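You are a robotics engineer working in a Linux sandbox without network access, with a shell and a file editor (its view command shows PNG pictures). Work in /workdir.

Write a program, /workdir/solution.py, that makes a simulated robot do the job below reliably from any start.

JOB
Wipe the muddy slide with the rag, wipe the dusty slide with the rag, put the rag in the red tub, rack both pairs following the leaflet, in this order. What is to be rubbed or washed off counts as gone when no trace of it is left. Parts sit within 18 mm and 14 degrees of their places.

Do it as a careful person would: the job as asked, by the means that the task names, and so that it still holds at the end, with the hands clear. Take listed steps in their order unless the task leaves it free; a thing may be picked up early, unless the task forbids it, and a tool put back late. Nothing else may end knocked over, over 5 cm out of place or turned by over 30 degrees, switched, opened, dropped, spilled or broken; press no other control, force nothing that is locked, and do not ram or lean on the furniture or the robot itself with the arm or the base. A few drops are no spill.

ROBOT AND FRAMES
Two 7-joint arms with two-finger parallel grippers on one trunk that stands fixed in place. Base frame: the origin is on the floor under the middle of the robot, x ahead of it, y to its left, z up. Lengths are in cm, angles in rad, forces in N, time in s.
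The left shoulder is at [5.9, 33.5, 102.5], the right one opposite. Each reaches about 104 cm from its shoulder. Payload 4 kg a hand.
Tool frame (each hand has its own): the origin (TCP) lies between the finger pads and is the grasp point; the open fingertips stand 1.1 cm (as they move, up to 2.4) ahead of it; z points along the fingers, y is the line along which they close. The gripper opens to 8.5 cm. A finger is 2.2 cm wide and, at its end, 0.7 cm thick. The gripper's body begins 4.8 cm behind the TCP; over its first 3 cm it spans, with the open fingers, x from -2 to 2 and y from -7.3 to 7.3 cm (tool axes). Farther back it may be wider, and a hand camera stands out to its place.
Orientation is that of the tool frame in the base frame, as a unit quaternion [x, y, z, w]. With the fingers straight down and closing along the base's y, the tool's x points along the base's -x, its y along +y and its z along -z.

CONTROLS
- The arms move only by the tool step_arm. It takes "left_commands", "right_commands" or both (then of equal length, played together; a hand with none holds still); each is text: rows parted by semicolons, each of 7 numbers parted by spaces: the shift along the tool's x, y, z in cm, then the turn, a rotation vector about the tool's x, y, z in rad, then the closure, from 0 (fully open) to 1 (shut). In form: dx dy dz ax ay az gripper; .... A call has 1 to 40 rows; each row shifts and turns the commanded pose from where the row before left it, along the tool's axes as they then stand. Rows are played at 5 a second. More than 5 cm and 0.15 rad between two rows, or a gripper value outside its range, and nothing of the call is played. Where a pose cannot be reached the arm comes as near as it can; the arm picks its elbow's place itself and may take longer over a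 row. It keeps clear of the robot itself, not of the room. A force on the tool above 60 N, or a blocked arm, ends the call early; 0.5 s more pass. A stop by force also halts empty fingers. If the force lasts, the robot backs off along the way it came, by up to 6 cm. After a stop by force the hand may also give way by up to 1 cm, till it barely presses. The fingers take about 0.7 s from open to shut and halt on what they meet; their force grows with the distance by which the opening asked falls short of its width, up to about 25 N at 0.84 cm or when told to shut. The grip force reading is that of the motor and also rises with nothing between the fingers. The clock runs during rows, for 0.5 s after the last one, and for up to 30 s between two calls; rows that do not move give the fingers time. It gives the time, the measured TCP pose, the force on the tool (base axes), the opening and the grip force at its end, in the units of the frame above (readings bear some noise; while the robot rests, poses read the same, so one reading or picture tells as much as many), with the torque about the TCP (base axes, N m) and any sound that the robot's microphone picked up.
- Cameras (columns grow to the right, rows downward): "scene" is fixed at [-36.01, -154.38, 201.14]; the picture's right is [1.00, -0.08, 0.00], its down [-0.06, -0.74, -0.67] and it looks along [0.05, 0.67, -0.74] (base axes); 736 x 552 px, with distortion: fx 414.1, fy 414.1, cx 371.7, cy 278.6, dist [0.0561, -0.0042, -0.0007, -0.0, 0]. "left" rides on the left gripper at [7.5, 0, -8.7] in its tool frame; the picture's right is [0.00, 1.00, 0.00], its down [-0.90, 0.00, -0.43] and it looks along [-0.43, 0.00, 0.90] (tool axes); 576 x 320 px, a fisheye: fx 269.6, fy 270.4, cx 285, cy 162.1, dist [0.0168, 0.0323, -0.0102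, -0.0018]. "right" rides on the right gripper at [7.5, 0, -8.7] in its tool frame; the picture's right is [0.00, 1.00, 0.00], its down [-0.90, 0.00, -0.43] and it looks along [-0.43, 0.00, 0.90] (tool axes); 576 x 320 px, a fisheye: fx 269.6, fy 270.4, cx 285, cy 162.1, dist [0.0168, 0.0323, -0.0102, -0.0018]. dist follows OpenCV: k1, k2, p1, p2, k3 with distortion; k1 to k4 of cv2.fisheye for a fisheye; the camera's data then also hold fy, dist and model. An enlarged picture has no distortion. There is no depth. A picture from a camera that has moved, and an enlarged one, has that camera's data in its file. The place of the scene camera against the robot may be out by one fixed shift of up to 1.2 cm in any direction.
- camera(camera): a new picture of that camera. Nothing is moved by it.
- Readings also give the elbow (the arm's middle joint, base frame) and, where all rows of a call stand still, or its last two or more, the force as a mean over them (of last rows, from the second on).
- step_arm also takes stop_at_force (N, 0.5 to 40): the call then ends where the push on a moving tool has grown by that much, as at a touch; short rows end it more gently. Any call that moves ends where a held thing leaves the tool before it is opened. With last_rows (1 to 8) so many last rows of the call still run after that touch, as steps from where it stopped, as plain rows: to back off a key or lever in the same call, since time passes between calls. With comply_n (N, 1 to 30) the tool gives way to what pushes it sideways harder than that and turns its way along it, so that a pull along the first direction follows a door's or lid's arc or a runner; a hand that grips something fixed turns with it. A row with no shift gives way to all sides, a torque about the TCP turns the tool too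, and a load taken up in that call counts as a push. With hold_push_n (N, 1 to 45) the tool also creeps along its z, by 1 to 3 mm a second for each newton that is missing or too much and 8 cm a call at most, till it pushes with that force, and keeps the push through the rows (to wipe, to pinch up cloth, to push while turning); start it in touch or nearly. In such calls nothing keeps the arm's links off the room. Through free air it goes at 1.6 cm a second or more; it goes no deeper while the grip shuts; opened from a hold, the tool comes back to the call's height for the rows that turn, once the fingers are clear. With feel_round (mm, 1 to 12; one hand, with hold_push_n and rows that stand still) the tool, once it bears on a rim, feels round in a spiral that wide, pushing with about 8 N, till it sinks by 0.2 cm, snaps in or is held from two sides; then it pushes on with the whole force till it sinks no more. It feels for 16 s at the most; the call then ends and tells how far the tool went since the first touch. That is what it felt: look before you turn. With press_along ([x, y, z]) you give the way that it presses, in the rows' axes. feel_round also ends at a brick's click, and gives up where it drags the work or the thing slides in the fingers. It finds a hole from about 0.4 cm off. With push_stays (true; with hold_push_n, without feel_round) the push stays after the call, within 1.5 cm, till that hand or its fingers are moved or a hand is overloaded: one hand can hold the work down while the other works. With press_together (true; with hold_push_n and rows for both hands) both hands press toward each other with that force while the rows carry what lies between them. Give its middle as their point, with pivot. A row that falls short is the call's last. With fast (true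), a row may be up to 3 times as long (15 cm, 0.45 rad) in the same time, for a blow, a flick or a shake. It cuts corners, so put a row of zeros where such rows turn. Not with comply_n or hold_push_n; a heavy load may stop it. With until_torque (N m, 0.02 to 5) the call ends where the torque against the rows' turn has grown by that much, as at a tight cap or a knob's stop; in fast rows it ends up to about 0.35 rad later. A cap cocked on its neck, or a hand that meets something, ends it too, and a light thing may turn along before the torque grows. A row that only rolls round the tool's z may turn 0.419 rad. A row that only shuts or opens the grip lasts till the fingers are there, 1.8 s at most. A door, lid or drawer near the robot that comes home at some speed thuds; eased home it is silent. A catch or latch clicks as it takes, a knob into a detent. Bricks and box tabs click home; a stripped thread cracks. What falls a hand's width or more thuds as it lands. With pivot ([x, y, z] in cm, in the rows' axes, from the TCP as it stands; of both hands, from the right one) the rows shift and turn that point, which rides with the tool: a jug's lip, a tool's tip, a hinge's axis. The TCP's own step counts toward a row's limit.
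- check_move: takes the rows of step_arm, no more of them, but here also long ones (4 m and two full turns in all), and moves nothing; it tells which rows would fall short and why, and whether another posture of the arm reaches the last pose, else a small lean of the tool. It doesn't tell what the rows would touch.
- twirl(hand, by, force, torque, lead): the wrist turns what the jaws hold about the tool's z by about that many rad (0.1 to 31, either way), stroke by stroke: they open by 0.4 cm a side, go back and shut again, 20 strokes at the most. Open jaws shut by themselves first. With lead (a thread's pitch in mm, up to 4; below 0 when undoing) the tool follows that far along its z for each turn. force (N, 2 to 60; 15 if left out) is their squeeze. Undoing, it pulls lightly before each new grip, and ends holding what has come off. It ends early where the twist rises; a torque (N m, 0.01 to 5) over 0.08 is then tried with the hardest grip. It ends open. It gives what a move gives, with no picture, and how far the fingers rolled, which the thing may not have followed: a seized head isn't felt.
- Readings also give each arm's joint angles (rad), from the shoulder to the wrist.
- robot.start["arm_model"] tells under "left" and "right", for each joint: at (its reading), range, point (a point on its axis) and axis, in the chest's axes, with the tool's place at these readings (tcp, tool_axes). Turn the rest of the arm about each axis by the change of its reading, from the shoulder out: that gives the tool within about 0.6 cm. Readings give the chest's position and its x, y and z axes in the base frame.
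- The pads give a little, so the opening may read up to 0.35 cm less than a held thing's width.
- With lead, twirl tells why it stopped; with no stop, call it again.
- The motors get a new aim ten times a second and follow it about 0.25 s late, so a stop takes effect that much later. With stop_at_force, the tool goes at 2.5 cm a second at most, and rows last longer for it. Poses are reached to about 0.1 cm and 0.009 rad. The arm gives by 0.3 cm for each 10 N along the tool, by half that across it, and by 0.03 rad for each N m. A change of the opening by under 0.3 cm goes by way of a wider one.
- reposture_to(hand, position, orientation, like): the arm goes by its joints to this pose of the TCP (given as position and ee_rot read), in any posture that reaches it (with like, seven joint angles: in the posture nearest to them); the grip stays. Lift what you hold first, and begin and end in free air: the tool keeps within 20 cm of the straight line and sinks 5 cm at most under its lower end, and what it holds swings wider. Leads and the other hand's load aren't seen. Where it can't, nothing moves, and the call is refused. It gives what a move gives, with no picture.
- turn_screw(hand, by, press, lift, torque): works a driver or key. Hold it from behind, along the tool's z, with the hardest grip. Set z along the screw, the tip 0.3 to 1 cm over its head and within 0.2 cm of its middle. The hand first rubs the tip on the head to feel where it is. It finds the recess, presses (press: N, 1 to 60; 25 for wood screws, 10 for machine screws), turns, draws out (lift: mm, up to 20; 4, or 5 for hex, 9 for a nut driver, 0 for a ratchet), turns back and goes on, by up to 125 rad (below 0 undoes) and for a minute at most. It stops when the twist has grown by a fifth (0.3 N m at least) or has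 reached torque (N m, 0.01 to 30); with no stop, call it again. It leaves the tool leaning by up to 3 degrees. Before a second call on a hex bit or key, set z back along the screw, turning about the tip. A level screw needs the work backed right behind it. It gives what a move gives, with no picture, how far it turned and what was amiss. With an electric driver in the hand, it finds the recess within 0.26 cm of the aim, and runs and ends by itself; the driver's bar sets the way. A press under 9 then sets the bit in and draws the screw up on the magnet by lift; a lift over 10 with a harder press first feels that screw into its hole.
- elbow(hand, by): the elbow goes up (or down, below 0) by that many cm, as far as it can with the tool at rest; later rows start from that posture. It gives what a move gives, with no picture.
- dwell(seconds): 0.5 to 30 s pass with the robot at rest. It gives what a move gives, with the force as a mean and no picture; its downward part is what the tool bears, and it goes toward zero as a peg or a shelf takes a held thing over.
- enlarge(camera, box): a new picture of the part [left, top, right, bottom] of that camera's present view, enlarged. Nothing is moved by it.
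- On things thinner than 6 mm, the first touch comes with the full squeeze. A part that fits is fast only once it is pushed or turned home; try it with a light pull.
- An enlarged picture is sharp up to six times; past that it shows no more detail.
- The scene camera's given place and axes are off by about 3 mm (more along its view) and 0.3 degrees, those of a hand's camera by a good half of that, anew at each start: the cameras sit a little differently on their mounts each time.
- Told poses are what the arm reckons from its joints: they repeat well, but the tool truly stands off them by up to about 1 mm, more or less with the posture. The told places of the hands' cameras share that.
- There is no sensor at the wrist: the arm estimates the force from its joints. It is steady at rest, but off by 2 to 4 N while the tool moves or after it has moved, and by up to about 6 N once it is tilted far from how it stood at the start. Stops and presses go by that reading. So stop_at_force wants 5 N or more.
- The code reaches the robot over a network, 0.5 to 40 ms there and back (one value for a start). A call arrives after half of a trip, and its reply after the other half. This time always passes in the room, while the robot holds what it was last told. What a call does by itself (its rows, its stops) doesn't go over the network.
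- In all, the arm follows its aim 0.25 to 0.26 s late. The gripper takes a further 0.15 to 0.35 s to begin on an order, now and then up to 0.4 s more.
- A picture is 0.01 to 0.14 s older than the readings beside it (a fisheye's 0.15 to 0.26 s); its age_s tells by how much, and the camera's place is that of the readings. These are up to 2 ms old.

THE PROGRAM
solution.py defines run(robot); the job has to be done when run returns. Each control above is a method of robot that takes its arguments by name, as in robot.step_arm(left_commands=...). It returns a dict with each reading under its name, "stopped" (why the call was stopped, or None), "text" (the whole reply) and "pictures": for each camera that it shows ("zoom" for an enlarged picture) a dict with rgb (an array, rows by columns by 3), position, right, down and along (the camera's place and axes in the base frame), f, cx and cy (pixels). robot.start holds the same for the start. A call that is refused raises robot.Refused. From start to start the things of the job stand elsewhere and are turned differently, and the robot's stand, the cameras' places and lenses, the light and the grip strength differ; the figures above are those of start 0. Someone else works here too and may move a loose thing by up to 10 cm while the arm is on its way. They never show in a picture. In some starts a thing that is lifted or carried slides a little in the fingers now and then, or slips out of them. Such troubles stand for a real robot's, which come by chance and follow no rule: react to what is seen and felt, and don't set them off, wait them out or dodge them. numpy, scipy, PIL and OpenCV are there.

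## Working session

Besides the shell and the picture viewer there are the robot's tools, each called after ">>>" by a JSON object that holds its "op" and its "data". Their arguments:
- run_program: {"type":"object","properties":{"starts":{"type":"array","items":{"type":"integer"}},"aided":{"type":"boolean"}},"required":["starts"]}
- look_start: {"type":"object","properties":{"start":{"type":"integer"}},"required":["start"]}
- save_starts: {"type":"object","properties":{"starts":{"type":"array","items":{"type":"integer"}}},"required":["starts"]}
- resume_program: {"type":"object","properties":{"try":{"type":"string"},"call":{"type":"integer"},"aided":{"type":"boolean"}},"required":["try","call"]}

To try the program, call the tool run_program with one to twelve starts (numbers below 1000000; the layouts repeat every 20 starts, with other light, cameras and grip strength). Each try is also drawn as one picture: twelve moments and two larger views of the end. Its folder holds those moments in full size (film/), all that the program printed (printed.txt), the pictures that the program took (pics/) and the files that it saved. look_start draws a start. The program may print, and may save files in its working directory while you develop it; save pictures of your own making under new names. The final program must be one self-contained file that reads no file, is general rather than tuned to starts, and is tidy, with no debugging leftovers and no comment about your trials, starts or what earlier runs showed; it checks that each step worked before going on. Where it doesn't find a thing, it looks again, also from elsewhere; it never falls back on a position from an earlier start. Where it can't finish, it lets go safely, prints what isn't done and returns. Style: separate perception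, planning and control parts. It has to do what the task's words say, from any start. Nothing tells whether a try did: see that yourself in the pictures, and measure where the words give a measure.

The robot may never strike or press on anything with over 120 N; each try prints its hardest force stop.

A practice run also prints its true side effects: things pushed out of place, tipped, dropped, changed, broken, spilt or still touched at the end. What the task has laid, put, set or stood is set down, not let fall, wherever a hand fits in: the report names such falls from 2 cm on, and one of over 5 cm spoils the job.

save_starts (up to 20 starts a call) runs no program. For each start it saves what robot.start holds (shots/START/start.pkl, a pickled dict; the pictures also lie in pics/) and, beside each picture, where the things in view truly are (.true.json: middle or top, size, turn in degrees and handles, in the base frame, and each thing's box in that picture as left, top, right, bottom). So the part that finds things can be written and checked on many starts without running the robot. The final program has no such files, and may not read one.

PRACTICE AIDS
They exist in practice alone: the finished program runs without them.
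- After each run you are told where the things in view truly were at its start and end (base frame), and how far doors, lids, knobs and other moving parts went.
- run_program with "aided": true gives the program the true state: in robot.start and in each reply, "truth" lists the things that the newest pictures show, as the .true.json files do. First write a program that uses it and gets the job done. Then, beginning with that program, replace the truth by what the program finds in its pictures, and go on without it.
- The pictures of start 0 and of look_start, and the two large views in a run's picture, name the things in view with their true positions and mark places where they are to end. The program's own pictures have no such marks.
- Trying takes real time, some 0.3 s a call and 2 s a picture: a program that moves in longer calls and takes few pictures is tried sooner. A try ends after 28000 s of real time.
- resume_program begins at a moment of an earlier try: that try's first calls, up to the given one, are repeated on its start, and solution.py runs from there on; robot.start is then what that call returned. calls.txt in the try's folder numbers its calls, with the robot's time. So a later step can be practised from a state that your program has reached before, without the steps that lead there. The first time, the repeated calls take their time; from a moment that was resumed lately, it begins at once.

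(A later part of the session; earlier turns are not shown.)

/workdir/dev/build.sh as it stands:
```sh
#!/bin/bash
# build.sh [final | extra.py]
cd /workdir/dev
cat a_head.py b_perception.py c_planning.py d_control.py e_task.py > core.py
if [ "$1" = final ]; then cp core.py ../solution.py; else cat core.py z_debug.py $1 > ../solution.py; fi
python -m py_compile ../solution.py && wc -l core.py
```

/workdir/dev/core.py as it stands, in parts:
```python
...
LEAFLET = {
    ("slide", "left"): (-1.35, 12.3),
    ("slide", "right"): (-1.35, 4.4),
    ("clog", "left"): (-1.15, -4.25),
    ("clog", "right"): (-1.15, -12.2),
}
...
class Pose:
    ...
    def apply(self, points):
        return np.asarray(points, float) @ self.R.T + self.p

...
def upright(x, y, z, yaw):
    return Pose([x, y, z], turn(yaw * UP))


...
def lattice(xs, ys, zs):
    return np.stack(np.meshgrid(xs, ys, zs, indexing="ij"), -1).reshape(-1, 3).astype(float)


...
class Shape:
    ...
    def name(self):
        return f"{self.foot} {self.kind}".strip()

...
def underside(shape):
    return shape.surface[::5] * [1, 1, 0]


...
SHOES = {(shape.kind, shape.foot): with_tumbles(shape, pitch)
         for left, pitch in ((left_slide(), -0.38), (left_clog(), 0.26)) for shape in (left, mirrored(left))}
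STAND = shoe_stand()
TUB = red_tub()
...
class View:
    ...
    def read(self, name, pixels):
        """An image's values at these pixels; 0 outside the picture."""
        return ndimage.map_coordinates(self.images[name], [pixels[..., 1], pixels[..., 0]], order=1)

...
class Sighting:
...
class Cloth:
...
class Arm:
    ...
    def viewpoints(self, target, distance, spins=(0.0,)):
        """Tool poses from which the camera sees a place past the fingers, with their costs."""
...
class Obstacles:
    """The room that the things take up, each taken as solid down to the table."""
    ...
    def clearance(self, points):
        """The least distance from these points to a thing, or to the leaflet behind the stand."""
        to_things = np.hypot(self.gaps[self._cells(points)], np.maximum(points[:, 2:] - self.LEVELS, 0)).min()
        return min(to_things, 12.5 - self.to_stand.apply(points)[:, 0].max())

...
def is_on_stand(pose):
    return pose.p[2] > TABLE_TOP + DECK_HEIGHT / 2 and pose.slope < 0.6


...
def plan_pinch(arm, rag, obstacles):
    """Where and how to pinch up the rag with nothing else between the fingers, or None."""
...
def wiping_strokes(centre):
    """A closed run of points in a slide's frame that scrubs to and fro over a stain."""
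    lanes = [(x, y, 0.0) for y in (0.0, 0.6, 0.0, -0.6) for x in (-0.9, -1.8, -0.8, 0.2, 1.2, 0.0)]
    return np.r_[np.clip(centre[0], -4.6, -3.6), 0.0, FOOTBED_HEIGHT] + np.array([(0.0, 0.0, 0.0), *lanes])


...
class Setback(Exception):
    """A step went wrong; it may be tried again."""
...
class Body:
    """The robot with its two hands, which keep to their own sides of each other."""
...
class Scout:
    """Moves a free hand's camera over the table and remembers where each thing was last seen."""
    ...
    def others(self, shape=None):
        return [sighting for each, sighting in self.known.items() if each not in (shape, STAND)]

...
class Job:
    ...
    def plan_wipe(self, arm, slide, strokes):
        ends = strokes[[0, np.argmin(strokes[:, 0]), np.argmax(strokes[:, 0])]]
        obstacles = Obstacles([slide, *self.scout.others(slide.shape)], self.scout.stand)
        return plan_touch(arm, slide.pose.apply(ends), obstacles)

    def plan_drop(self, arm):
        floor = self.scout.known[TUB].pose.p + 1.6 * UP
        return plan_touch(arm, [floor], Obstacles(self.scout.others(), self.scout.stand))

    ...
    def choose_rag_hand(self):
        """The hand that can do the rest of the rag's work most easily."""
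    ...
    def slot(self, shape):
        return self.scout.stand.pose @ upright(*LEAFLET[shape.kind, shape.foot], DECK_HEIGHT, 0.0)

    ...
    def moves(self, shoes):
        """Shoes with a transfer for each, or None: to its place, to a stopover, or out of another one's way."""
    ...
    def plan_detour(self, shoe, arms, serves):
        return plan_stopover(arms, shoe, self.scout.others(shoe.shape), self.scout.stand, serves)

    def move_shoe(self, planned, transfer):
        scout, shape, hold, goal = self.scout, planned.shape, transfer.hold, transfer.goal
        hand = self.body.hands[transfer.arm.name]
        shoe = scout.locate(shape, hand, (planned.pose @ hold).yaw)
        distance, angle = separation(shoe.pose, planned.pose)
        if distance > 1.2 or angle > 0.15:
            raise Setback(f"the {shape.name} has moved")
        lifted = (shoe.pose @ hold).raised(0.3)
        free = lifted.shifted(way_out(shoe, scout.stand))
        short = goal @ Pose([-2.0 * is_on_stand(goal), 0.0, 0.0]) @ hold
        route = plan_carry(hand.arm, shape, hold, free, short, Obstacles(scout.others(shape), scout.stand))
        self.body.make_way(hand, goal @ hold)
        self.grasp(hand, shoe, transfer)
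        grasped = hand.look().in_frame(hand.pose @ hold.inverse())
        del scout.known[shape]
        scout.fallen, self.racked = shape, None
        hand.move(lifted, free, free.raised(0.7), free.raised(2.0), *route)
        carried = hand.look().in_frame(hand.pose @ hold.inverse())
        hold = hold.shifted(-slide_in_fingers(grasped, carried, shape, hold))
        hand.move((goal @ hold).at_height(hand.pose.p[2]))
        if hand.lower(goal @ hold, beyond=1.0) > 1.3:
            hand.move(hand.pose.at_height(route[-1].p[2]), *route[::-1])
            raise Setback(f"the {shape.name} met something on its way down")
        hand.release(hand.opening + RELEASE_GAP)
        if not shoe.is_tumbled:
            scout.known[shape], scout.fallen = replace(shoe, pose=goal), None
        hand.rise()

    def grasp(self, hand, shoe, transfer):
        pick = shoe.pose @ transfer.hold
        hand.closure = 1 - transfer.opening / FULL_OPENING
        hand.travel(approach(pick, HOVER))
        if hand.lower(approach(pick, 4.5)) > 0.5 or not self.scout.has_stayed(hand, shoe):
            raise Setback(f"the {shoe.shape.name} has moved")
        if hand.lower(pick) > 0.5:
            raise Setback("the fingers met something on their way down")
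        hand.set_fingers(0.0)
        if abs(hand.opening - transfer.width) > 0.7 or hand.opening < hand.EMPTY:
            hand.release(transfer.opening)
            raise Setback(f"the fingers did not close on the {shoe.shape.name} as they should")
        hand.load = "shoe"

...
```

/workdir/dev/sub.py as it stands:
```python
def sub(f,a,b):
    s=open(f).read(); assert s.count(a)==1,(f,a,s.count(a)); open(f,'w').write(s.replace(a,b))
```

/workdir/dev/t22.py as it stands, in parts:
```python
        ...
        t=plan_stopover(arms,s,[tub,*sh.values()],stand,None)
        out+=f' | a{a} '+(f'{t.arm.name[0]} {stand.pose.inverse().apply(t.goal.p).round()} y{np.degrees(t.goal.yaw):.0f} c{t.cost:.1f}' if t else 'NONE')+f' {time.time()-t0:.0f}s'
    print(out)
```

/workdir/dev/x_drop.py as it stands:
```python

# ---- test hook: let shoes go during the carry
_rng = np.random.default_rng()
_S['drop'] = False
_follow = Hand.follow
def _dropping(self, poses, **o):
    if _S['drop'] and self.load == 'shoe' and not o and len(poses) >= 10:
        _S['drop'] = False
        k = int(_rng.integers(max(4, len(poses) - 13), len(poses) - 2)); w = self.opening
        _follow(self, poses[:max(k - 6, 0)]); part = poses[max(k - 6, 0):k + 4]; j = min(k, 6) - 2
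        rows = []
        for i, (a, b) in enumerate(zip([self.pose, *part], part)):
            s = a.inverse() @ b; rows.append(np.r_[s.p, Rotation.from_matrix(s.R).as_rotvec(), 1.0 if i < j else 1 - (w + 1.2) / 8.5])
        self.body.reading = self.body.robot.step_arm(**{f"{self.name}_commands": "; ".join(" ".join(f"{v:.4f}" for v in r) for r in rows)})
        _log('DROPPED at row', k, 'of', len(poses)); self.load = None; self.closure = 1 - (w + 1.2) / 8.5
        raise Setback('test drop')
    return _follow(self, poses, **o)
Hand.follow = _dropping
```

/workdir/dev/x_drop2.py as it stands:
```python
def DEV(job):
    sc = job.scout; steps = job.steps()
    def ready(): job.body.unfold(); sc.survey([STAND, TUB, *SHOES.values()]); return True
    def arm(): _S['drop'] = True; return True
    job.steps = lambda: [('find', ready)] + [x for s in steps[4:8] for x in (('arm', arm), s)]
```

```bash
cd /workdir/dev; ./build.sh; cat > t26.py <<'E'
from t6 import *
import sys
rng=np.random.default_rng(int(sys.argv[1]))
class FakeHand:
    def __init__(s,a): s.arm=a; s.name=a.name
class FakeBody:
    def __init__(s): s.hands={a.name:FakeHand(a) for a in arms}; s.arms=arms
    other=Body.other
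for i in range(int(sys.argv[2])):
    sx=rng.choice([61,66,71,76,81,81,86]); sy=rng.choice([-6.5,-1.5,3.5,8.5,13.5,18.5,23.5])
    job=Job.__new__(Job); job.body=FakeBody(); job.scout=sc=Scout(job.body)
    stand=sc.known[STAND]=Sighting(STAND,upright(sx,sy,74,0),1,1,1); sc.known[TUB]=Sighting(TUB,upright(sx+.5,sy-30.5,74,0),1,1,1)
    for k,y,yaw in ((('clog','left'),7.5,180),(('slide','left'),-2.5,0),(('clog','right'),-12.5,180),(('slide','right'),17.5,0)):
        while True:
            p=upright(sx-22+rng.uniform(-2.5,2.5),sy+y+rng.uniform(-1.3,1.3),74,np.radians(yaw+rng.normal()*5))
            if k==('slide','right') and rng.random()<.7: p=upright(sx-22+rng.uniform(-7,4),sy+y+rng.uniform(0,8),74,rng.uniform(-3.14,3.14))
            if Obstacles(sc.others(),stand).clearance(p.apply(underside(SHOES[k])))>0.5: break
        sc.known[SHOES[k]]=Sighting(SHOES[k],p,1,1,1)
    cells=lattice(sx-20.8+np.arange(-9,9,.4),sy-27.1+np.arange(-6,6,.4),75.5); core_=cells[np.argsort(np.linalg.norm(cells-cells.mean(0),axis=1))][:800]
    sc.rag=Cloth(cells,core_); job.dirty={'muddy':SHOES['slide','left'],'dusty':SHOES['slide','right']}
    d=sc.known[SHOES['slide','right']].pose
    out=f'{sx} {sy:5} d({d.p[0]-sx:.0f},{d.p[1]-sy:.0f},{np.degrees(d.yaw):.0f})'; t0=time.time(); bad=False
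    h=job.choose_rag_hand(); out+=' rag '+h.name[0]
    if not plan_pinch(h.arm,sc.rag,Obstacles(sc.others(),stand)): out+=' NOPINCH'
    if job.plan_drop(h.arm)[0] is None: out+=' NODROP'
    o=job.body.other(h).arm
    for n,tg,ds in [('tub',sc.known[TUB].middle,38)]+[(s.name,sc.known[s].middle,29) for s in job.dirty.values()]:
        if not o.viewpoints(tg,ds): out+=' NOVIEW-'+n
    if not any(a.viewpoints(stand.middle,38) for a in arms): out+=' NOVIEW-stand'
    for sh in job.dirty.values():
        sl=sc.known[sh]; st=wiping_strokes(np.array([-4.,0,0]))
        if job.plan_wipe(h.arm,sl,st)[0] is None:
            t=job.plan_detour(sl,[o],lambda p:job.plan_wipe(h.arm,replace(sl,pose=p),st)[0]); out+=' wipe-'+('detour' if t else 'NOWAY')
            if t: sc.known[sh]=replace(sl,pose=t.goal)
    for k in LEAFLET:
        out+=' |'
        for _ in range(4):
            s=sc.known[SHOES[k]]; m=next((m for m in job.moves([s]) if m[1]),None)
            if m is None: out+=' NOWAY'; sc.known[s.shape]=replace(s,pose=job.slot(s.shape)); break
            sc.known[m[0].shape]=replace(m[0],pose=m[1].goal)
            out+=f' {m[1].arm.name[0]}{m[1].cost:.0f}'+('' if m[0] is s else 'N')
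            if is_on_stand(m[1].goal): break
    print(out,f'{time.time()-t0:.0f}s',flush=True)
E
(timeout 550 python t26.py 1 40 > /tmp/a.txt & timeout 550 python t26.py 2 40 > /tmp/b.txt; wait); sort -n /tmp/a.txt /tmp/b.txt
```

```text
1632 core.py
61   3.5 d(-24,18,3) rag r | l-3 | r-3 | r-3 | l-3 7s
61   3.5 d(-25,22,43) rag r | l-3 | r-3 | r-3 | r-3 6s
61   3.5 d(-27,25,6) rag r | l-3 | r-3 | r-3 | l-3 6s
61   8.5 d(-19,24,-127) rag l | l-3 | l-3 | r-3 | l-3 6s
61  -1.5 d(-27,21,-13) rag r | l-2 | r-3 | r-3 | l-3 7s
61  13.5 d(-25,25,-34) rag r | l-2 | l-3 | l-3 | l-3 6s
61  18.5 d(-22,21,31) rag r | l-3 | l-3 | l-3 | r-3 7s
61  23.5 d(-19,23,93) rag l | l-3 | l-3 | l-2 | r-3 5s
61  23.5 d(-20,19,1) rag l | l-3 | l-3 | l-2 | r-3 7s
61  23.5 d(-20,23,-49) rag l | l-3 | l-3 | l-2 | r-3 5s
61  23.5 d(-24,19,5) rag r | l-3 | l-3 | l-2 | r-3 6s
66   3.5 d(-27,20,-150) rag r | l-2 | l-3 | r-3 | r-3 6s
66   8.5 d(-20,19,2) rag r | l-2 | l-3 | l-3 | r-3 6s
66   8.5 d(-25,24,69) rag r | l-3 | r-3 | l-3 | r-3 9s
66  -1.5 d(-21,18,-5) rag r | l-3 | r-3 | r-3 | r-3 6s
66  -1.5 d(-27,25,42) rag r | l-3 | r-3 | r-3 | r-3 7s
66  -6.5 d(-18,23,161) rag r | l-2 | l-3 | r-3 | r-2 8s
66  -6.5 d(-19,19,81) rag r | l-3 | r-3 | r-3 | r-2 6s
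66  13.5 d(-27,19,-154) rag r | l-3 | l-2 | l-3 | l-3 6s
66  18.5 d(-22,21,-31) rag l | l-3 | l-3 | l-2 | r-3 7s
71   8.5 d(-20,17,6) rag r | l-1 | l-3 | l-3 | l-3 6s
71   8.5 d(-28,22,108) rag r | l-3 | l-3 | l-3 | l-3 6s
71  -1.5 d(-28,18,-151) rag r | l-3 | l-3 | r-3 | r-3 6s
71  -6.5 d(-20,18,-0) rag r | l-3 | r-3 | r-3 | r-2 7s
71  -6.5 d(-20,18,6) rag r | l-3 | r-3 | r-3 | r-3 6s
71  -6.5 d(-28,20,43) rag r | l-2 | r-3 | r-3 | r-3 6s
71  18.5 d(-20,25,-166) rag l | l-3 | l-1 | l-3 | r-3 7s
71  23.5 d(-22,19,-10) rag l | l-2 | l-3 | l-1 | l-3 6s
71  23.5 d(-26,19,-136) rag l | l-3 | l-3 | l-1 | l-3 7s
76   8.5 d(-21,17,2) rag r | l-3 | l-2 | l-3 | r-3 5s
76   8.5 d(-21,18,-4) rag r | l-3 | l-3 | l-3 | r-2 5s
76   8.5 d(-22,19,-160) rag r | l-3 | l-2 | l-3 | r-3 6s
76  -1.5 d(-24,22,-8) rag r | l-3 | r-3 | l-2 | r-3 5s
76  -1.5 d(-24,24,48) rag r | l-3 | l-3 | l-2 | r-3 7s
76  -6.5 d(-25,18,36) rag r | l-2 | r-3 | r-3 | r-2 6s
76  -6.5 d(-27,23,-80) rag r | l-3 | l-2 | r-2 | r-2 6s
76  13.5 d(-20,19,36) rag r | l-3 | l-3 | l-2 | l-2 5s
76  13.5 d(-23,21,64) rag r | l-2 | l-3 | l-2 | l-2 6s
76  18.5 d(-22,17,8) rag l | l-3 | l-3 | l-2 | l-3 6s
76  18.5 d(-22,19,-2) rag l | l-3 | l-3 | l-2 | l-2 7s
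76  18.5 d(-28,19,-128) rag l | l-3 | l-3 | l-2 | l-2 6s
81   3.5 d(-21,21,-76) rag r | l-3 | l-3 | l-3 r-2 | r-1 11s
81   3.5 d(-22,18,0) rag r | l-3 | r-2 | l-1 | r-2 6s
81   3.5 d(-23,18,4) rag r | l1 l-2 | r-2 | l-1 | r-1 7s
81   3.5 d(-25,25,-108) rag r | l-3 | l-3 | l-3 r-2 | r-1 7s
81   3.5 d(-25,25,-119) rag r | l-2 | l-3 | l-3 r-2 | r-2 8s
81   3.5 d(-26,21,-100) rag r | l-2 | l-3 | l-1 | r-2 5s
81   8.5 d(-19,24,-92) rag r | l-2 l-2 | l-3 | l-1 | r-2 9s
81   8.5 d(-20,23,-93) rag r | l-3 | l-3 | l-2 | r-1 6s
81   8.5 d(-20,24,58) rag r | l-2 | l-3 | l-2 | r-3 r-2 8s
81   8.5 d(-24,18,5) rag r | l-3 | l-2 | l-1 | r-1 6s
81  -1.5 d(-18,23,86) rag r | l-3 | l-3 | l-3 r-3 | r-2 8s
81  -1.5 d(-20,17,3) rag r | l-1 | r-2 | l-3 r-3 | r-2 7s
81  -1.5 d(-24,23,168) rag r | l-3 | l-2 | r-3 r-3 | r-2 8s
81  -1.5 d(-27,23,-115) rag r | r1 l-2 | l-3 | l-3 r-3 | r-2 9s
81  -1.5 d(-28,23,20) rag r | l-2 | r-2 | l-3 r-3 | r-1 9s
81  -6.5 d(-18,20,62) rag r | l-2 | r-3 | l-3 r-3 | r-1 8s
81  -6.5 d(-19,19,22) rag r | l-2 | r-2 | l-3 r-3 | r-1 8s
81  -6.5 d(-21,17,2) rag r | l-1 | r-2 | r-2 | r-1 6s
81  -6.5 d(-24,18,168) rag r | l-2 | l-1 | l-3 r-3 | r-1 8s
81  -6.5 d(-26,25,166) rag r | l-3 | l-2 | l-3 r-3 | r-1 10s
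81  13.5 d(-18,22,96) rag r | l-3 | l-3 | l-2 | r-3 l-2 8s
81  13.5 d(-19,19,109) rag r | l-2 | l-3 | l-2 | l-3 l-2 8s
81  13.5 d(-20,19,1) rag r | l-3 | l-2 | l-2 | r-3 l-2 8s
81  13.5 d(-23,18,-10) rag r | l-3 | l-2 | l-2 | l-3 l-2 8s
81  13.5 d(-26,21,12) rag r | l-1 l-3 | l-2 | l-2 | l-3 l-2 12s
81  13.5 d(-26,24,-48) rag r | l-2 | l-2 | l-2 | r-3 l-2 8s
81  18.5 d(-23,23,-133) rag l | l-1 | l-3 | l-2 | l-2 6s
81  18.5 d(-27,25,-35) rag l | l-3 | l-2 | l-2 | l-1 6s
81  18.5 d(-28,20,-62) rag l | l-3 | l-3 | l-2 | l-1 6s
81  18.5 d(-29,24,-140) rag l | l-3 | l-2 | l-2 | l-1 8s
81  23.5 d(-23,18,-3) rag l | l-2 | l-2 | l-1 | l-2 6s
81  23.5 d(-28,20,88) rag l | l-2 | l-3 | l-1 | l-2 7s
86   3.5 d(-21,16,1) rag r | l-2 | l-1 r-1 | l-2 r-2 | r-3 r-1 11s
86  -6.5 d(-23,24,-119) rag r | l-2 | l-2 | l-3 r-2 | r-2 r-2 10s
86  13.5 d(-19,23,126) rag r | l-1 | l-2 | l-2 l-1 | l-3 l-1 9s
86  13.5 d(-20,17,8) rag r | l-2 | l-0 | l-2 l-1 | l-3 l-1 9s
86  18.5 d(-24,19,-156) rag l | l-2 | l-1 | l-1 | l-3 l-1 8s
86  18.5 d(-26,24,-89) rag l | l-2 | l-3 | l-1 | l-3 l-1 8s
86  23.5 d(-19,22,-138) rag l | l-2 | l-3 l-2 | l3 | l-3 l-2 9s
```

```bash
cd /workdir/dev; python - <<'E'
from sub import sub
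sub('e_task.py','        del scout.known[shape]\n','        scout.known.pop(shape, None)\n')
sub('e_task.py','raise Setback(f"the {shoe.shape.name} has moved")','raise Setback(f"the {shoe.shape.name} is no longer under the fingers")')
E
./build.sh "x_drop.py x_drop2.py"; awk 'length>120{print FILENAME": "FNR}' core.py; python -m pyflakes core.py 2>&1 | head; python - <<'E'
import re,collections,io,tokenize,keyword
src=open('/workdir/dev/core.py').read()
c=collections.Counter(t.string for t in tokenize.generate_tokens(io.StringIO(src).readline) if t.type==tokenize.NAME)
print([n for n,k in c.items() if k==1 and not keyword.iskeyword(n) and not re.search(r'(np|cv2|ndimage|itertools|linalg|Rotation|\))\.'+n,src)])
E
```

```text
1632 core.py
python3.13: No module named pyflakes
['dataclasses', 'functools', 'numpy', 'interpolate', 'spatial', 'transform', '__matmul__', 'indexing', 'strip', 'any', 'clockwise', 'returnPoints', 'return_index', 'rcond', 'iterations', 'sort', 'Exception', 'step_arm', 'stop_at_force', 'enlarge', 'box', 'reposture_to', 'position', 'like', 'orientation', 'items', 'dict', 'fromkeys', 'filter', 'iter', 'add', 'run']
```

>>> {"op": "run_program", "data": {"starts": [42,43,45,46,48,50,51,53,55,58,59,60], "aided": true}}

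```text
start 42: the program ran to its end; ended at 331 s after 200 calls; force stops 0; side effects: none; picture: runs/019_start42/film.png
truly, at the start (base frame, cm): rag middle [50.2, -18.6, 74.6], its own corners [[39.7, -9.5, 74.1], [40.0, -27.3, 74.1], [60.9, -23.2, 74.1], [60.1, -13.1, 74.1]], 74% lying open; muddy slide middle [49.3, 6.0, 76.8], turned 3.0 degrees; dusty slide middle [47.2, 26.0, 76.8], turned -2.0 degrees; tub top [71.5, -22.0, 74.4], turned -90.0 degrees; left small clog middle [48.8, 15.9, 76.6], turned -179.0 degrees; right small clog middle [51.0, -2.6, 76.6], turned -180.0 degrees; bamboo post middle [67.0, -37.6, 82.9], turned -90.0 degrees; bamboo slat middle [50.7, -34.9, 74.4], turned -90.0 degrees; heel cushion middle [62.0, 41.3, 74.4], turned 90.0 degrees; red tub middle [71.5, -22.0, 76.0], turned -90.0 degrees; bamboo slat middle [50.7, -40.2, 74.4], turned -90.0 degrees; bamboo post middle [67.0, -43.2, 82.9], turned -90.0 degrees; ball cushion middle [69.5, 41.3, 74.4], turned 90.0 degrees; right footbed middle [67.5, 48.8, 74.4], turned 0.0 degrees; bamboo sandal stand middle [71.0, 8.5, 79.0], turned -90.0 degrees; bamboo slat middle [50.8, -45.5, 74.4], turned -90.0 degrees
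truly, at the end (base frame, cm): rag middle [50.2, -18.6, 74.6], its own corners [[39.7, -9.5, 74.1], [40.0, -27.3, 74.1], [60.9, -23.2, 74.1], [60.1, -13.1, 74.1]], 74% lying open; muddy slide middle [70.0, 20.8, 81.4], turned -1.0 degrees; dusty slide middle [69.9, 12.8, 81.4], turned 1.0 degrees; tub top [71.5, -22.0, 74.4], turned -90.0 degrees; left small clog middle [69.8, 4.2, 81.2], turned -1.0 degrees; right small clog middle [70.1, -3.8, 81.2], turned -1.0 degrees; bamboo post middle [67.0, -43.2, 82.9], turned -90.0 degrees; bamboo post middle [67.0, -48.8, 82.9], turned -90.0 degrees; bamboo post middle [67.0, -37.6, 82.9], turned -90.0 degrees; bamboo slat middle [50.8, -45.5, 74.4], turned -90.0 degrees; bamboo post middle [67.0, -54.4, 82.9], turned -90.0 degrees; bamboo slat middle [50.7, -40.2, 74.4], turned -90.0 degrees; bamboo slat middle [50.9, -50.8, 74.4], turned -90.0 degrees; bamboo slat middle [50.7, -34.9, 74.4], turned -90.0 degrees; bamboo slat middle [51.0, -56.1, 74.4], turned -90.0 degrees; heel cushion middle [62.0, 41.3, 74.4], turned 90.0 degrees
While trying to rack the left slide: test drop
While trying to rack the right slide: test drop
While trying to rack the left clog: test drop
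While trying to rack the right clog: test drop
The job is done.
t 330.6 calls 200

start 43: the program ran to its end; ended at 427 s after 269 calls; force stops 0; side effects: none; picture: runs/019_start43/film.png
truly, at the start (base frame, cm): rag middle [55.2, -23.6, 74.6], its own corners [[44.7, -14.5, 74.1], [45.0, -32.3, 74.1], [65.9, -28.2, 74.1], [65.1, -18.1, 74.1]], 74% lying open; muddy slide middle [55.7, 1.9, 76.8], turned -1.0 degrees; dusty slide middle [55.1, 21.9, 76.8], turned 0.0 degrees; tub top [76.5, -27.0, 74.4], turned -90.0 degrees; left small clog middle [52.1, 11.8, 76.6], turned -173.0 degrees; right small clog middle [52.6, -8.9, 76.6], turned -171.0 degrees; heel cushion middle [67.0, 36.3, 74.4], turned 90.0 degrees; ball cushion middle [74.5, 36.3, 74.4], turned 90.0 degrees; right footbed middle [72.5, 43.8, 74.4], turned 0.0 degrees; bamboo sandal stand middle [76.0, 3.5, 79.0], turned -90.0 degrees; bamboo slat middle [55.7, -39.9, 74.4], turned -90.0 degrees
truly, at the end (base frame, cm): rag middle [55.2, -23.6, 74.6], its own corners [[44.7, -14.5, 74.1], [45.0, -32.3, 74.1], [65.9, -28.2, 74.1], [65.1, -18.1, 74.1]], 74% lying open; muddy slide middle [74.6, 15.6, 81.4], turned 0.0 degrees; dusty slide middle [74.7, 7.9, 81.4], turned 3.0 degrees; tub top [76.5, -27.0, 74.4], turned -90.0 degrees; left small clog middle [75.0, -0.7, 81.2], turned 0.0 degrees; right small clog middle [74.9, -8.6, 81.2], turned 0.0 degrees; bamboo slat middle [55.7, -45.2, 74.4], turned -90.0 degrees; bamboo slat middle [55.7, -39.9, 74.4], turned -90.0 degrees; bamboo slat middle [55.8, -50.5, 74.4], turned -90.0 degrees; bamboo post middle [72.0, -42.6, 82.9], turned -90.0 degrees; bamboo post middle [72.0, -48.2, 82.9], turned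 -90.0 degrees; bamboo slat middle [55.9, -55.8, 74.4], turned -90.0 degrees; bamboo post middle [72.0, -53.8, 82.9], turned -90.0 degrees; bamboo slat middle [56.0, -61.1, 74.4], turned -90.0 degrees; bamboo post middle [72.0, -59.4, 82.9], turned -90.0 degrees; heel cushion middle [67.0, 36.3, 74.4], turned 90.0 degrees
While trying to rack the left slide: test drop
While trying to rack the left slide: the left slide is no longer under the fingers
While trying to rack the left slide: the left slide has moved
While trying to rack the right slide: test drop
While trying to rack the left clog: test drop
While trying to rack the left clog: the shoe slipped out of the right hand
While trying to rack the right clog: test drop
The job is done.
t 427.1 calls 269

start 45: the program ran to its end; ended at 303 s after 188 calls; force stops 0; side effects: none; picture: runs/019_start45/film.png
truly, at the start (base frame, cm): rag middle [45.2, -23.6, 74.6], its own corners [[34.7, -14.5, 74.1], [35.0, -32.3, 74.1], [55.9, -28.2, 74.1], [55.1, -18.1, 74.1]], 74% lying open; muddy slide middle [45.4, 0.1, 76.8], turned -2.0 degrees; dusty slide middle [43.2, 20.9, 76.8], turned 7.0 degrees; tub top [66.5, -27.0, 74.4], turned -90.0 degrees; left small clog middle [43.7, 9.9, 76.6], turned -178.0 degrees; right small clog middle [41.6, -9.2, 76.6], turned -178.0 degrees; red tub middle [66.5, -27.0, 76.0], turned -90.0 degrees; heel cushion middle [57.0, 36.3, 74.4], turned 90.0 degrees; bamboo post middle [62.0, -42.6, 82.9], turned -90.0 degrees; ball cushion middle [64.5, 36.3, 74.4], turned 90.0 degrees; bamboo slat middle [45.6, -39.9, 74.4], turned -90.0 degrees; bamboo sandal stand middle [66.0, 3.5, 79.0], turned -90.0 degrees; bamboo post middle [62.0, -48.2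, 82.9], turned -90.0 degrees; right footbed middle [62.6, 43.8, 74.4], turned 0.0 degrees; bamboo slat middle [45.7, -45.2, 74.4], turned -90.0 degrees; heel cup middle [76.3, 37.8, 76.5], turned 0.0 degrees
truly, at the end (base frame, cm): rag middle [45.2, -23.6, 74.6], its own corners [[34.7, -14.5, 74.1], [35.0, -32.3, 74.1], [55.9, -28.2, 74.1], [55.1, -18.1, 74.1]], 74% lying open; muddy slide middle [65.0, 15.9, 81.4], turned -1.0 degrees; dusty slide middle [65.0, 7.8, 81.4], turned 1.0 degrees; tub top [66.5, -27.0, 74.4], turned -90.0 degrees; left small clog middle [65.0, -0.6, 81.2], turned -1.0 degrees; right small clog middle [64.6, -8.7, 81.2], turned 0.0 degrees; bamboo post middle [62.0, -42.6, 82.9], turned -90.0 degrees; bamboo post middle [62.0, -48.2, 82.9], turned -90.0 degrees; bamboo post middle [62.0, -53.8, 82.9], turned -90.0 degrees; bamboo post middle [62.0, -59.4, 82.9], turned -90.0 degrees; bamboo slat middle [45.7, -45.2, 74.4], turned -90.0 degrees; bamboo slat middle [45.6, -39.9, 74.4], turned -90.0 degrees; bamboo slat middle [45.8, -50.5, 74.4], turned -90.0 degrees; bamboo slat middle [45.9, -55.8, 74.4], turned -90.0 degrees; heel cushion middle [57.0, 36.3, 74.4], turned 90.0 degrees; post holder middle [62.0, -51.0, 75.2], turned -90.0 degrees
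While trying to rack the left slide: test drop
While trying to rack the right slide: test drop
While trying to rack the left clog: test drop
While trying to rack the right clog: test drop
The job is done.
t 303.2 calls 188

start 46: the program ran to its end; ended at 307 s after 182 calls; force stops 0; side effects: none; picture: runs/019_start46/film.png
truly, at the start (base frame, cm): rag middle [45.2, -13.6, 74.6], its own corners [[34.7, -4.5, 74.1], [35.0, -22.3, 74.1], [55.9, -18.2, 74.1], [55.1, -8.1, 74.1]], 74% lying open; muddy slide middle [44.6, 11.7, 76.8], turned -3.0 degrees; dusty slide middle [44.2, 31.4, 76.8], turned -3.0 degrees; tub top [66.5, -17.0, 74.4], turned -90.0 degrees; left small clog middle [44.0, 21.5, 76.6], turned 179.0 degrees; right small clog middle [43.2, 1.9, 76.6], turned -174.0 degrees; heel cushion middle [57.0, 46.3, 74.4], turned 90.0 degrees; ball cushion middle [64.5, 46.3, 74.4], turned 90.0 degrees; red tub middle [66.5, -17.0, 76.0], turned -90.0 degrees; bamboo slat middle [45.6, -29.9, 74.4], turned -90.0 degrees; right footbed middle [62.5, 53.8, 74.4], turned 0.0 degrees; bamboo post middle [62.0, -32.6, 82.9], turned -90.0 degrees; bamboo sandal stand middle [66.0, 13.5, 79.0], turned -90.0 degrees; bamboo slat middle [45.7, -35.2, 74.4], turned -90.0 degrees; right sandal sole middle [62.5, 63.2, 75.4], turned 0.0 degrees; heel cup middle [76.3, 47.8, 76.5], turned 0.0 degrees
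truly, at the end (base frame, cm): rag middle [45.6, -13.9, 74.5], its own corners [[36.7, -3.4, 74.1], [35.0, -22.2, 74.1], [55.9, -18.5, 74.1], [55.9, -7.2, 74.1]], 77% lying open; muddy slide middle [64.8, 26.1, 81.4], turned -2.0 degrees; dusty slide middle [64.8, 18.1, 81.4], turned 2.0 degrees; tub top [66.5, -17.0, 74.4], turned -90.0 degrees; left small clog middle [65.0, 9.5, 81.2], turned 1.0 degrees; right small clog middle [65.1, 1.7, 81.2], turned 0.0 degrees; bamboo post middle [62.0, -43.8, 82.9], turned -90.0 degrees; bamboo post middle [62.0, -49.4, 82.9], turned -90.0 degrees; bamboo post middle [62.0, -38.2, 82.9], turned -90.0 degrees; bamboo post middle [62.0, -32.6, 82.9], turned -90.0 degrees; bamboo slat middle [45.9, -45.8, 74.4], turned -90.0 degrees; bamboo slat middle [45.8, -40.5, 74.4], turned -90.0 degrees; heel cushion middle [57.0, 46.3, 74.4], turned 90.0 degrees; bamboo slat middle [46.0, -51.1, 74.4], turned -90.0 degrees; bamboo slat middle [45.7, -35.2, 74.4], turned -90.0 degrees; post holder middle [62.0, -41.0, 75.2], turned -90.0 degrees
While trying to rack the left slide: test drop
While trying to rack the right slide: test drop
While trying to rack the left clog: test drop
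While trying to rack the right clog: the shoe slipped out of the left hand
While trying to rack the right clog: the left hand did not get where it should (stopped in row 3 (left hand): the held thing left the tool; the commanded pose is now the measured one)
The job is done.
t 306.6 calls 182

start 48: the program ran to its end; ended at 289 s after 174 calls; force stops 0; side effects: none; picture: runs/019_start48/film.png
truly, at the start (base frame, cm): rag middle [50.2, -13.6, 74.6], its own corners [[39.7, -4.5, 74.1], [40.0, -22.3, 74.1], [60.9, -18.2, 74.1], [60.1, -8.1, 74.1]], 74% lying open; muddy slide middle [49.9, 10.1, 76.8], turned 0.0 degrees; dusty slide middle [42.3, 36.8, 76.8], turned -21.0 degrees; tub top [71.5, -17.0, 74.4], turned -90.0 degrees; left small clog middle [50.0, 19.9, 76.6], turned 179.0 degrees; right small clog middle [48.1, 0.5, 76.6], turned -175.0 degrees; heel cushion middle [62.0, 46.3, 74.4], turned 90.0 degrees
truly, at the end (base frame, cm): rag middle [50.2, -13.6, 74.6], its own corners [[39.7, -4.5, 74.1], [40.0, -22.3, 74.1], [60.9, -18.2, 74.1], [60.1, -8.1, 74.1]], 74% lying open; muddy slide middle [69.7, 25.8, 81.4], turned 0.0 degrees; dusty slide middle [69.8, 17.7, 81.4], turned 1.0 degrees; tub top [71.5, -17.0, 74.4], turned -90.0 degrees; left small clog middle [70.0, 9.1, 81.2], turned 0.0 degrees; right small clog middle [69.8, 1.0, 81.2], turned 0.0 degrees; bamboo post middle [67.0, -43.8, 82.9], turned -90.0 degrees; bamboo post middle [67.0, -49.4, 82.9], turned -90.0 degrees; bamboo post middle [67.0, -38.2, 82.9], turned -90.0 degrees; bamboo slat middle [50.9, -45.8, 74.4], turned -90.0 degrees; bamboo slat middle [50.8, -40.5, 74.4], turned -90.0 degrees; bamboo slat middle [51.0, -51.1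, 74.4], turned -90.0 degrees; bamboo slat middle [50.7, -35.2, 74.4], turned -90.0 degrees; bamboo post middle [67.0, -32.6, 82.9], turned -90.0 degrees; heel cushion middle [62.0, 46.3, 74.4], turned 90.0 degrees; bamboo slat middle [50.6, -29.9, 74.4], turned -90.0 degrees
While trying to rack the left slide: test drop
While trying to rack the right slide: test drop
While trying to rack the left clog: test drop
While trying to rack the right clog: test drop
The job is done.
t 288.9 calls 174

start 50: the program ran to its end; ended at 324 s after 198 calls; force stops 0; side effects: none; picture: runs/019_start50/film.png
truly, at the start (base frame, cm): rag middle [50.2, -13.6, 74.6], its own corners [[39.7, -4.5, 74.1], [40.0, -22.3, 74.1], [60.9, -18.2, 74.1], [60.1, -8.1, 74.1]], 74% lying open; muddy slide middle [48.2, 11.5, 76.8], turned 1.0 degrees; dusty slide middle [48.6, 34.3, 76.8], turned 159.0 degrees; tub top [71.5, -17.0, 74.4], turned -90.0 degrees; left small clog middle [48.0, 20.9, 76.6], turned 178.0 degrees; right small clog middle [50.7, 2.2, 76.6], turned -177.0 degrees; heel cushion middle [62.0, 46.3, 74.4], turned 90.0 degrees; right footbed middle [67.6, 53.8, 74.4], turned 0.0 degrees; ball cushion middle [69.5, 46.3, 74.4], turned 90.0 degrees; right sandal sole middle [67.5, 63.2, 75.4], turned 0.0 degrees
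truly, at the end (base frame, cm): rag middle [50.2, -13.6, 74.6], its own corners [[39.7, -4.5, 74.1], [40.0, -22.3, 74.1], [60.9, -18.2, 74.1], [60.1, -8.1, 74.1]], 74% lying open; muddy slide middle [69.8, 25.9, 81.4], turned -1.0 degrees; dusty slide middle [69.8, 17.8, 81.4], turned 0.0 degrees; tub top [71.5, -17.0, 74.4], turned -90.0 degrees; left small clog middle [69.8, 9.4, 81.2], turned 0.0 degrees; right small clog middle [70.0, 1.4, 81.2], turned 0.0 degrees; bamboo post middle [67.0, -43.8, 82.9], turned -90.0 degrees; bamboo post middle [67.0, -49.4, 82.9], turned -90.0 degrees; bamboo post middle [67.0, -38.2, 82.9], turned -90.0 degrees; bamboo slat middle [50.9, -45.8, 74.4], turned -90.0 degrees; bamboo slat middle [50.8, -40.5, 74.4], turned -90.0 degrees; bamboo slat middle [51.0, -51.1, 74.4], turned -90.0 degrees; bamboo post middle [67.0, -32.6, 82.9], turned -90.0 degrees; bamboo slat middle [50.7, -35.2, 74.4], turned -90.0 degrees; heel cushion middle [62.0, 46.3, 74.4], turned 90.0 degrees; bamboo slat middle [50.6, -29.9, 74.4], turned -90.0 degrees
While trying to rack the left slide: test drop
While trying to rack the right slide: test drop
While trying to rack the left clog: test drop
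While trying to rack the left clog: the left clog is no longer under the fingers
While trying to rack the left clog: the left clog has moved
While trying to rack the right clog: test drop
The job is done.
t 324.1 calls 198

start 51: the program ran to its end; ended at 314 s after 198 calls; force stops 0; side effects: none; picture: runs/019_start51/film.png
truly, at the start (base frame, cm): rag middle [50.2, -28.6, 74.6], its own corners [[39.7, -19.5, 74.1], [40.0, -37.3, 74.1], [60.9, -33.2, 74.1], [60.1, -23.1, 74.1]], 74% lying open; muddy slide middle [50.1, -4.0, 76.8], turned 0.0 degrees; dusty slide middle [44.3, 20.0, 76.8], turned -70.0 degrees; tub top [71.5, -32.0, 74.4], turned -90.0 degrees; left small clog middle [48.3, 4.8, 76.6], turned 176.0 degrees; right small clog middle [49.5, -14.4, 76.6], turned -178.0 degrees; bamboo slat middle [50.7, -44.9, 74.4], turned -90.0 degrees; red tub middle [71.5, -32.0, 76.0], turned -90.0 degrees; bamboo post middle [67.0, -47.6, 82.9], turned -90.0 degrees; bamboo sandal stand middle [71.0, -1.5, 79.0], turned -90.0 degrees; bamboo slat middle [50.7, -50.2, 74.4], turned -90.0 degrees; heel cushion middle [62.0, 31.3, 74.4], turned 90.0 degrees; bamboo post middle [67.0, -53.2, 82.9], turned -90.0 degrees; bamboo slat middle [50.8, -55.5, 74.4], turned -90.0 degrees
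truly, at the end (base frame, cm): rag middle [50.2, -28.6, 74.6], its own corners [[39.7, -19.5, 74.1], [40.0, -37.3, 74.1], [60.9, -33.2, 74.1], [60.1, -23.1, 74.1]], 74% lying open; muddy slide middle [69.7, 10.8, 81.4], turned 0.0 degrees; dusty slide middle [69.7, 2.9, 81.4], turned 0.0 degrees; tub top [71.5, -32.0, 74.4], turned -90.0 degrees; left small clog middle [69.8, -5.9, 81.2], turned 0.0 degrees; right small clog middle [69.8, -13.9, 81.2], turned 0.0 degrees; bamboo post middle [67.0, -47.6, 82.9], turned -90.0 degrees; bamboo slat middle [50.7, -44.9, 74.4], turned -90.0 degrees; bamboo post middle [67.0, -53.2, 82.9], turned -90.0 degrees; bamboo slat middle [50.7, -50.2, 74.4], turned -90.0 degrees; bamboo slat middle [50.8, -55.5, 74.4], turned -90.0 degrees; bamboo post middle [67.0, -58.8, 82.9], turned -90.0 degrees; bamboo slat middle [50.9, -60.8, 74.4], turned -90.0 degrees; right sandal sole middle [67.5, 48.2, 75.4], turned 0.0 degrees; bamboo post middle [67.0, -64.4, 82.9], turned -90.0 degrees; heel cushion middle [62.0, 31.3, 74.4], turned 90.0 degrees
While trying to rack the left slide: test drop
While trying to rack the right slide: test drop
While trying to rack the left clog: test drop
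While trying to rack the right clog: test drop
While trying to rack the right clog: the right clog is no longer under the fingers
While trying to rack the right clog: the right clog has moved
The job is done.
t 313.9 calls 198

start 53: the program ran to its end; ended at 314 s after 200 calls; force stops 0; side effects: none; picture: runs/019_start53/film.png
truly, at the start (base frame, cm): rag middle [50.2, -8.6, 74.6], its own corners [[39.7, 0.5, 74.1], [40.0, -17.3, 74.1], [60.9, -13.2, 74.1], [60.1, -3.1, 74.1]], 74% lying open; muddy slide middle [50.6, 16.4, 76.8], turned -1.0 degrees; dusty slide middle [47.3, 36.1, 76.8], turned -6.0 degrees; tub top [71.5, -12.0, 74.4], turned -90.0 degrees; left small clog middle [49.0, 26.5, 76.6], turned 177.0 degrees; right small clog middle [51.2, 7.1, 76.6], turned -179.0 degrees; heel cushion middle [62.0, 51.3, 74.4], turned 90.0 degrees; ball cushion middle [69.5, 51.3, 74.4], turned 90.0 degrees; right footbed middle [67.6, 58.8, 74.4], turned 0.0 degrees; bamboo slat middle [50.6, -24.9, 74.4], turned -90.0 degrees; right sandal sole middle [67.5, 68.2, 75.4], turned 0.0 degrees; bamboo sandal stand middle [71.0, 18.5, 79.0], turned -90.0 degrees; heel cup middle [81.3, 52.8, 76.5], turned 0.0 degrees
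truly, at the end (base frame, cm): rag middle [50.2, -8.6, 74.6], its own corners [[39.7, 0.5, 74.1], [40.0, -17.3, 74.1], [60.9, -13.2, 74.1], [60.1, -3.1, 74.1]], 74% lying open; muddy slide middle [69.8, 31.0, 81.4], turned 0.0 degrees; dusty slide middle [70.0, 23.0, 81.4], turned 0.0 degrees; tub top [71.5, -12.0, 74.4], turned -90.0 degrees; left small clog middle [69.9, 14.4, 81.2], turned 0.0 degrees; right small clog middle [69.9, 6.4, 81.2], turned 0.0 degrees; bamboo post middle [67.0, -44.4, 82.9], turned -90.0 degrees; bamboo post middle [67.0, -38.8, 82.9], turned -90.0 degrees; bamboo slat middle [51.0, -46.1, 74.4], turned -90.0 degrees; bamboo slat middle [50.9, -40.8, 74.4], turned -90.0 degrees; bamboo post middle [67.0, -33.2, 82.9], turned -90.0 degrees; bamboo slat middle [50.8, -35.5, 74.4], turned -90.0 degrees; heel cushion middle [62.0, 51.3, 74.4], turned 90.0 degrees; bamboo slat middle [50.7, -30.2, 74.4], turned -90.0 degrees; bamboo post middle [67.0, -27.6, 82.9], turned -90.0 degrees; post holder middle [67.0, -36.0, 75.2], turned -90.0 degrees
While trying to rack the left slide: test drop
While trying to rack the right slide: test drop
While trying to rack the left clog: test drop
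While trying to rack the right clog: test drop
The job is done.
t 314.1 calls 200

start 55: the program ran to its end; ended at 481 s after 289 calls; force stops 0; side effects: none; picture: runs/019_start55/film.png
truly, at the start (base frame, cm): rag middle [55.2, -23.6, 74.6], its own corners [[44.7, -14.5, 74.1], [45.0, -32.3, 74.1], [65.9, -28.2, 74.1], [65.1, -18.1, 74.1]], 74% lying open; muddy slide middle [52.9, 0.1, 76.8], turned -2.0 degrees; dusty slide middle [56.7, 27.7, 76.8], turned -74.0 degrees; tub top [76.5, -27.0, 74.4], turned -90.0 degrees; left small clog middle [55.9, 12.6, 76.6], turned -178.0 degrees; right small clog middle [51.6, -8.8, 76.6], turned -178.0 degrees; heel cushion middle [67.0, 36.3, 74.4], turned 90.0 degrees; ball cushion middle [74.5, 36.3, 74.4], turned 90.0 degrees; bamboo slat middle [55.7, -39.9, 74.4], turned -90.0 degrees; right footbed middle [72.5, 43.8, 74.4], turned 0.0 degrees
truly, at the end (base frame, cm): rag middle [55.2, -23.6, 74.6], its own corners [[44.7, -14.5, 74.1], [45.0, -32.3, 74.1], [65.9, -28.2, 74.1], [65.1, -18.1, 74.1]], 74% lying open; muddy slide middle [74.9, 16.0, 81.4], turned 0.0 degrees; dusty slide middle [74.9, 7.8, 81.4], turned 1.0 degrees; tub top [76.5, -27.0, 74.4], turned -90.0 degrees; left small clog middle [75.0, -0.8, 81.2], turned -3.0 degrees; right small clog middle [75.1, -8.7, 81.2], turned 2.0 degrees; bamboo slat middle [55.7, -45.2, 74.4], turned -90.0 degrees; bamboo slat middle [55.7, -39.9, 74.4], turned -90.0 degrees; bamboo slat middle [55.8, -50.5, 74.4], turned -90.0 degrees; bamboo post middle [72.0, -42.6, 82.9], turned -90.0 degrees; bamboo post middle [72.0, -48.2, 82.9], turned -90.0 degrees; bamboo slat middle [55.9, -55.8, 74.4], turned -90.0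 degrees; bamboo post middle [72.0, -53.8, 82.9], turned -90.0 degrees; bamboo slat middle [56.0, -61.1, 74.4], turned -90.0 degrees; bamboo post middle [72.0, -59.4, 82.9], turned -90.0 degrees; heel cushion middle [67.0, 36.3, 74.4], turned 90.0 degrees
While trying to rack the left slide: test drop
While trying to rack the right slide: test drop
While trying to rack the left clog: test drop
While trying to rack the right clog: test drop
While trying to rack the right clog: the right clog has moved
The job is done.
t 481.1 calls 289

start 58: the program ran to its end; ended at 297 s after 185 calls; force stops 0; side effects: none; picture: runs/019_start58/film.png
truly, at the start (base frame, cm): rag middle [55.2, -23.6, 74.6], its own corners [[44.7, -14.5, 74.1], [45.0, -32.3, 74.1], [65.9, -28.2, 74.1], [65.1, -18.1, 74.1]], 74% lying open; muddy slide middle [54.1, 1.2, 76.8], turned 3.0 degrees; dusty slide middle [55.7, 21.3, 76.8], turned 15.0 degrees; tub top [76.5, -27.0, 74.4], turned -90.0 degrees; left small clog middle [54.8, 10.8, 76.6], turned -179.0 degrees; right small clog middle [55.4, -10.5, 76.6], turned 175.0 degrees; heel cushion middle [67.0, 36.3, 74.4], turned 90.0 degrees; ball cushion middle [74.5, 36.3, 74.4], turned 90.0 degrees; right footbed middle [72.5, 43.8, 74.4], turned 0.0 degrees; bamboo sandal stand middle [76.0, 3.5, 79.0], turned -90.0 degrees; right sandal sole middle [72.5, 53.2, 75.4], turned 0.0 degrees; heel cup middle [86.3, 37.8, 76.5], turned 0.0 degrees
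truly, at the end (base frame, cm): rag middle [55.2, -23.6, 74.6], its own corners [[44.7, -14.5, 74.1], [45.0, -32.3, 74.1], [65.9, -28.2, 74.1], [65.1, -18.1, 74.1]], 74% lying open; muddy slide middle [75.0, 16.0, 81.4], turned -1.0 degrees; dusty slide middle [75.0, 7.7, 81.4], turned 0.0 degrees; tub top [76.5, -27.0, 74.4], turned -90.0 degrees; left small clog middle [74.9, -0.5, 81.2], turned 1.0 degrees; right small clog middle [74.6, -8.8, 81.2], turned 4.0 degrees; bamboo slat middle [55.7, -45.2, 74.4], turned -90.0 degrees; bamboo slat middle [55.7, -39.9, 74.4], turned -90.0 degrees; bamboo slat middle [55.8, -50.5, 74.4], turned -90.0 degrees; bamboo post middle [72.0, -42.6, 82.9], turned -90.0 degrees; bamboo post middle [72.0, -48.2, 82.9], turned -90.0 degrees; bamboo slat middle [55.9, -55.8, 74.4], turned -90.0 degrees; bamboo post middle [72.0, -53.8, 82.9], turned -90.0 degrees; bamboo slat middle [56.0, -61.1, 74.4], turned -90.0 degrees; bamboo post middle [72.0, -59.4, 82.9], turned -90.0 degrees; heel cushion middle [67.0, 36.3, 74.4], turned 90.0 degrees
While trying to rack the left slide: test drop
While trying to rack the right slide: test drop
While trying to rack the left clog: test drop
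While trying to rack the right clog: test drop
The job is done.
t 297.2 calls 185

start 59: the program ran to its end; ended at 287 s after 172 calls; force stops 0; side effects: none; picture: runs/019_start59/film.png
truly, at the start (base frame, cm): rag middle [50.2, -8.6, 74.6], its own corners [[39.7, 0.5, 74.1], [40.0, -17.3, 74.1], [60.9, -13.2, 74.1], [60.1, -3.1, 74.1]], 74% lying open; muddy slide middle [50.6, 15.6, 76.8], turned 1.0 degrees; dusty slide middle [48.0, 42.4, 76.8], turned -134.0 degrees; tub top [71.5, -12.0, 74.4], turned -90.0 degrees; left small clog middle [51.4, 24.5, 76.6], turned 179.0 degrees; right small clog middle [51.6, 5.5, 76.6], turned -179.0 degrees; heel cushion middle [62.0, 51.3, 74.4], turned 90.0 degrees; bamboo slat middle [50.6, -24.9, 74.4], turned -90.0 degrees; ball cushion middle [69.5, 51.3, 74.4], turned 90.0 degrees; right footbed middle [67.6, 58.8, 74.4], turned 0.0 degrees
truly, at the end (base frame, cm): rag middle [50.2, -8.6, 74.6], its own corners [[39.7, 0.5, 74.1], [40.0, -17.3, 74.1], [60.9, -13.2, 74.1], [60.1, -3.1, 74.1]], 74% lying open; muddy slide middle [69.8, 30.9, 81.4], turned -1.0 degrees; dusty slide middle [69.8, 22.6, 81.4], turned 0.0 degrees; tub top [71.5, -12.0, 74.4], turned -90.0 degrees; left small clog middle [69.9, 14.2, 81.2], turned 0.0 degrees; right small clog middle [69.7, 6.3, 81.2], turned 0.0 degrees; bamboo post middle [67.0, -44.4, 82.9], turned -90.0 degrees; bamboo post middle [67.0, -38.8, 82.9], turned -90.0 degrees; bamboo slat middle [51.0, -46.1, 74.4], turned -90.0 degrees; bamboo slat middle [50.9, -40.8, 74.4], turned -90.0 degrees; bamboo post middle [67.0, -33.2, 82.9], turned -90.0 degrees; bamboo slat middle [50.8, -35.5, 74.4], turned -90.0 degrees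; heel cushion middle [62.0, 51.3, 74.4], turned 90.0 degrees; bamboo slat middle [50.7, -30.2, 74.4], turned -90.0 degrees; bamboo post middle [67.0, -27.6, 82.9], turned -90.0 degrees; post holder middle [67.0, -36.0, 75.2], turned -90.0 degrees
While trying to rack the left slide: test drop
While trying to rack the right slide: test drop
While trying to rack the left clog: test drop
While trying to rack the right clog: test drop
The job is done.
t 287.2 calls 172

start 60: the program ran to its end; ended at 289 s after 180 calls; force stops 0; side effects: none; picture: runs/019_start60/film.png
truly, at the start (base frame, cm): rag middle [60.2, -28.6, 74.6], its own corners [[49.7, -19.5, 74.1], [50.0, -37.3, 74.1], [70.9, -33.2, 74.1], [70.1, -23.1, 74.1]], 74% lying open; muddy slide middle [59.0, -3.8, 76.8], turned -6.0 degrees; dusty slide middle [59.2, 19.9, 76.8], turned -86.0 degrees; tub top [81.5, -32.0, 74.4], turned -90.0 degrees; left small clog middle [59.9, 5.9, 76.6], turned 177.0 degrees; right small clog middle [60.5, -15.4, 76.6], turned -174.0 degrees
truly, at the end (base frame, cm): rag middle [60.2, -28.6, 74.6], its own corners [[49.7, -19.5, 74.1], [50.0, -37.3, 74.1], [70.9, -33.2, 74.1], [70.1, -23.1, 74.1]], 74% lying open; muddy slide middle [79.8, 11.1, 81.4], turned -1.0 degrees; dusty slide middle [79.3, 3.0, 81.4], turned 0.0 degrees; tub top [81.5, -32.0, 74.4], turned -90.0 degrees; left small clog middle [79.9, -5.6, 81.2], turned 0.0 degrees; right small clog middle [80.1, -13.6, 81.2], turned 1.0 degrees; bamboo slat middle [60.7, -44.9, 74.4], turned -90.0 degrees; bamboo slat middle [60.7, -50.2, 74.4], turned -90.0 degrees; bamboo slat middle [60.8, -55.5, 74.4], turned -90.0 degrees; bamboo slat middle [60.9, -60.8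, 74.4], turned -90.0 degrees; bamboo post middle [77.0, -47.6, 82.9], turned -90.0 degrees; bamboo post middle [77.0, -53.2, 82.9], turned -90.0 degrees; bamboo slat middle [61.0, -66.1, 74.4], turned -90.0 degrees; bamboo post middle [77.0, -58.8, 82.9], turned -90.0 degrees; heel cushion middle [72.0, 31.3, 74.4], turned 90.0 degrees; right sandal sole middle [77.5, 48.2, 75.4], turned 0.0 degrees
While trying to rack the left slide: test drop
While trying to rack the right slide: test drop
While trying to rack the left clog: test drop
While trying to rack the right clog: test drop
The job is done.
t 289.2 calls 180
```

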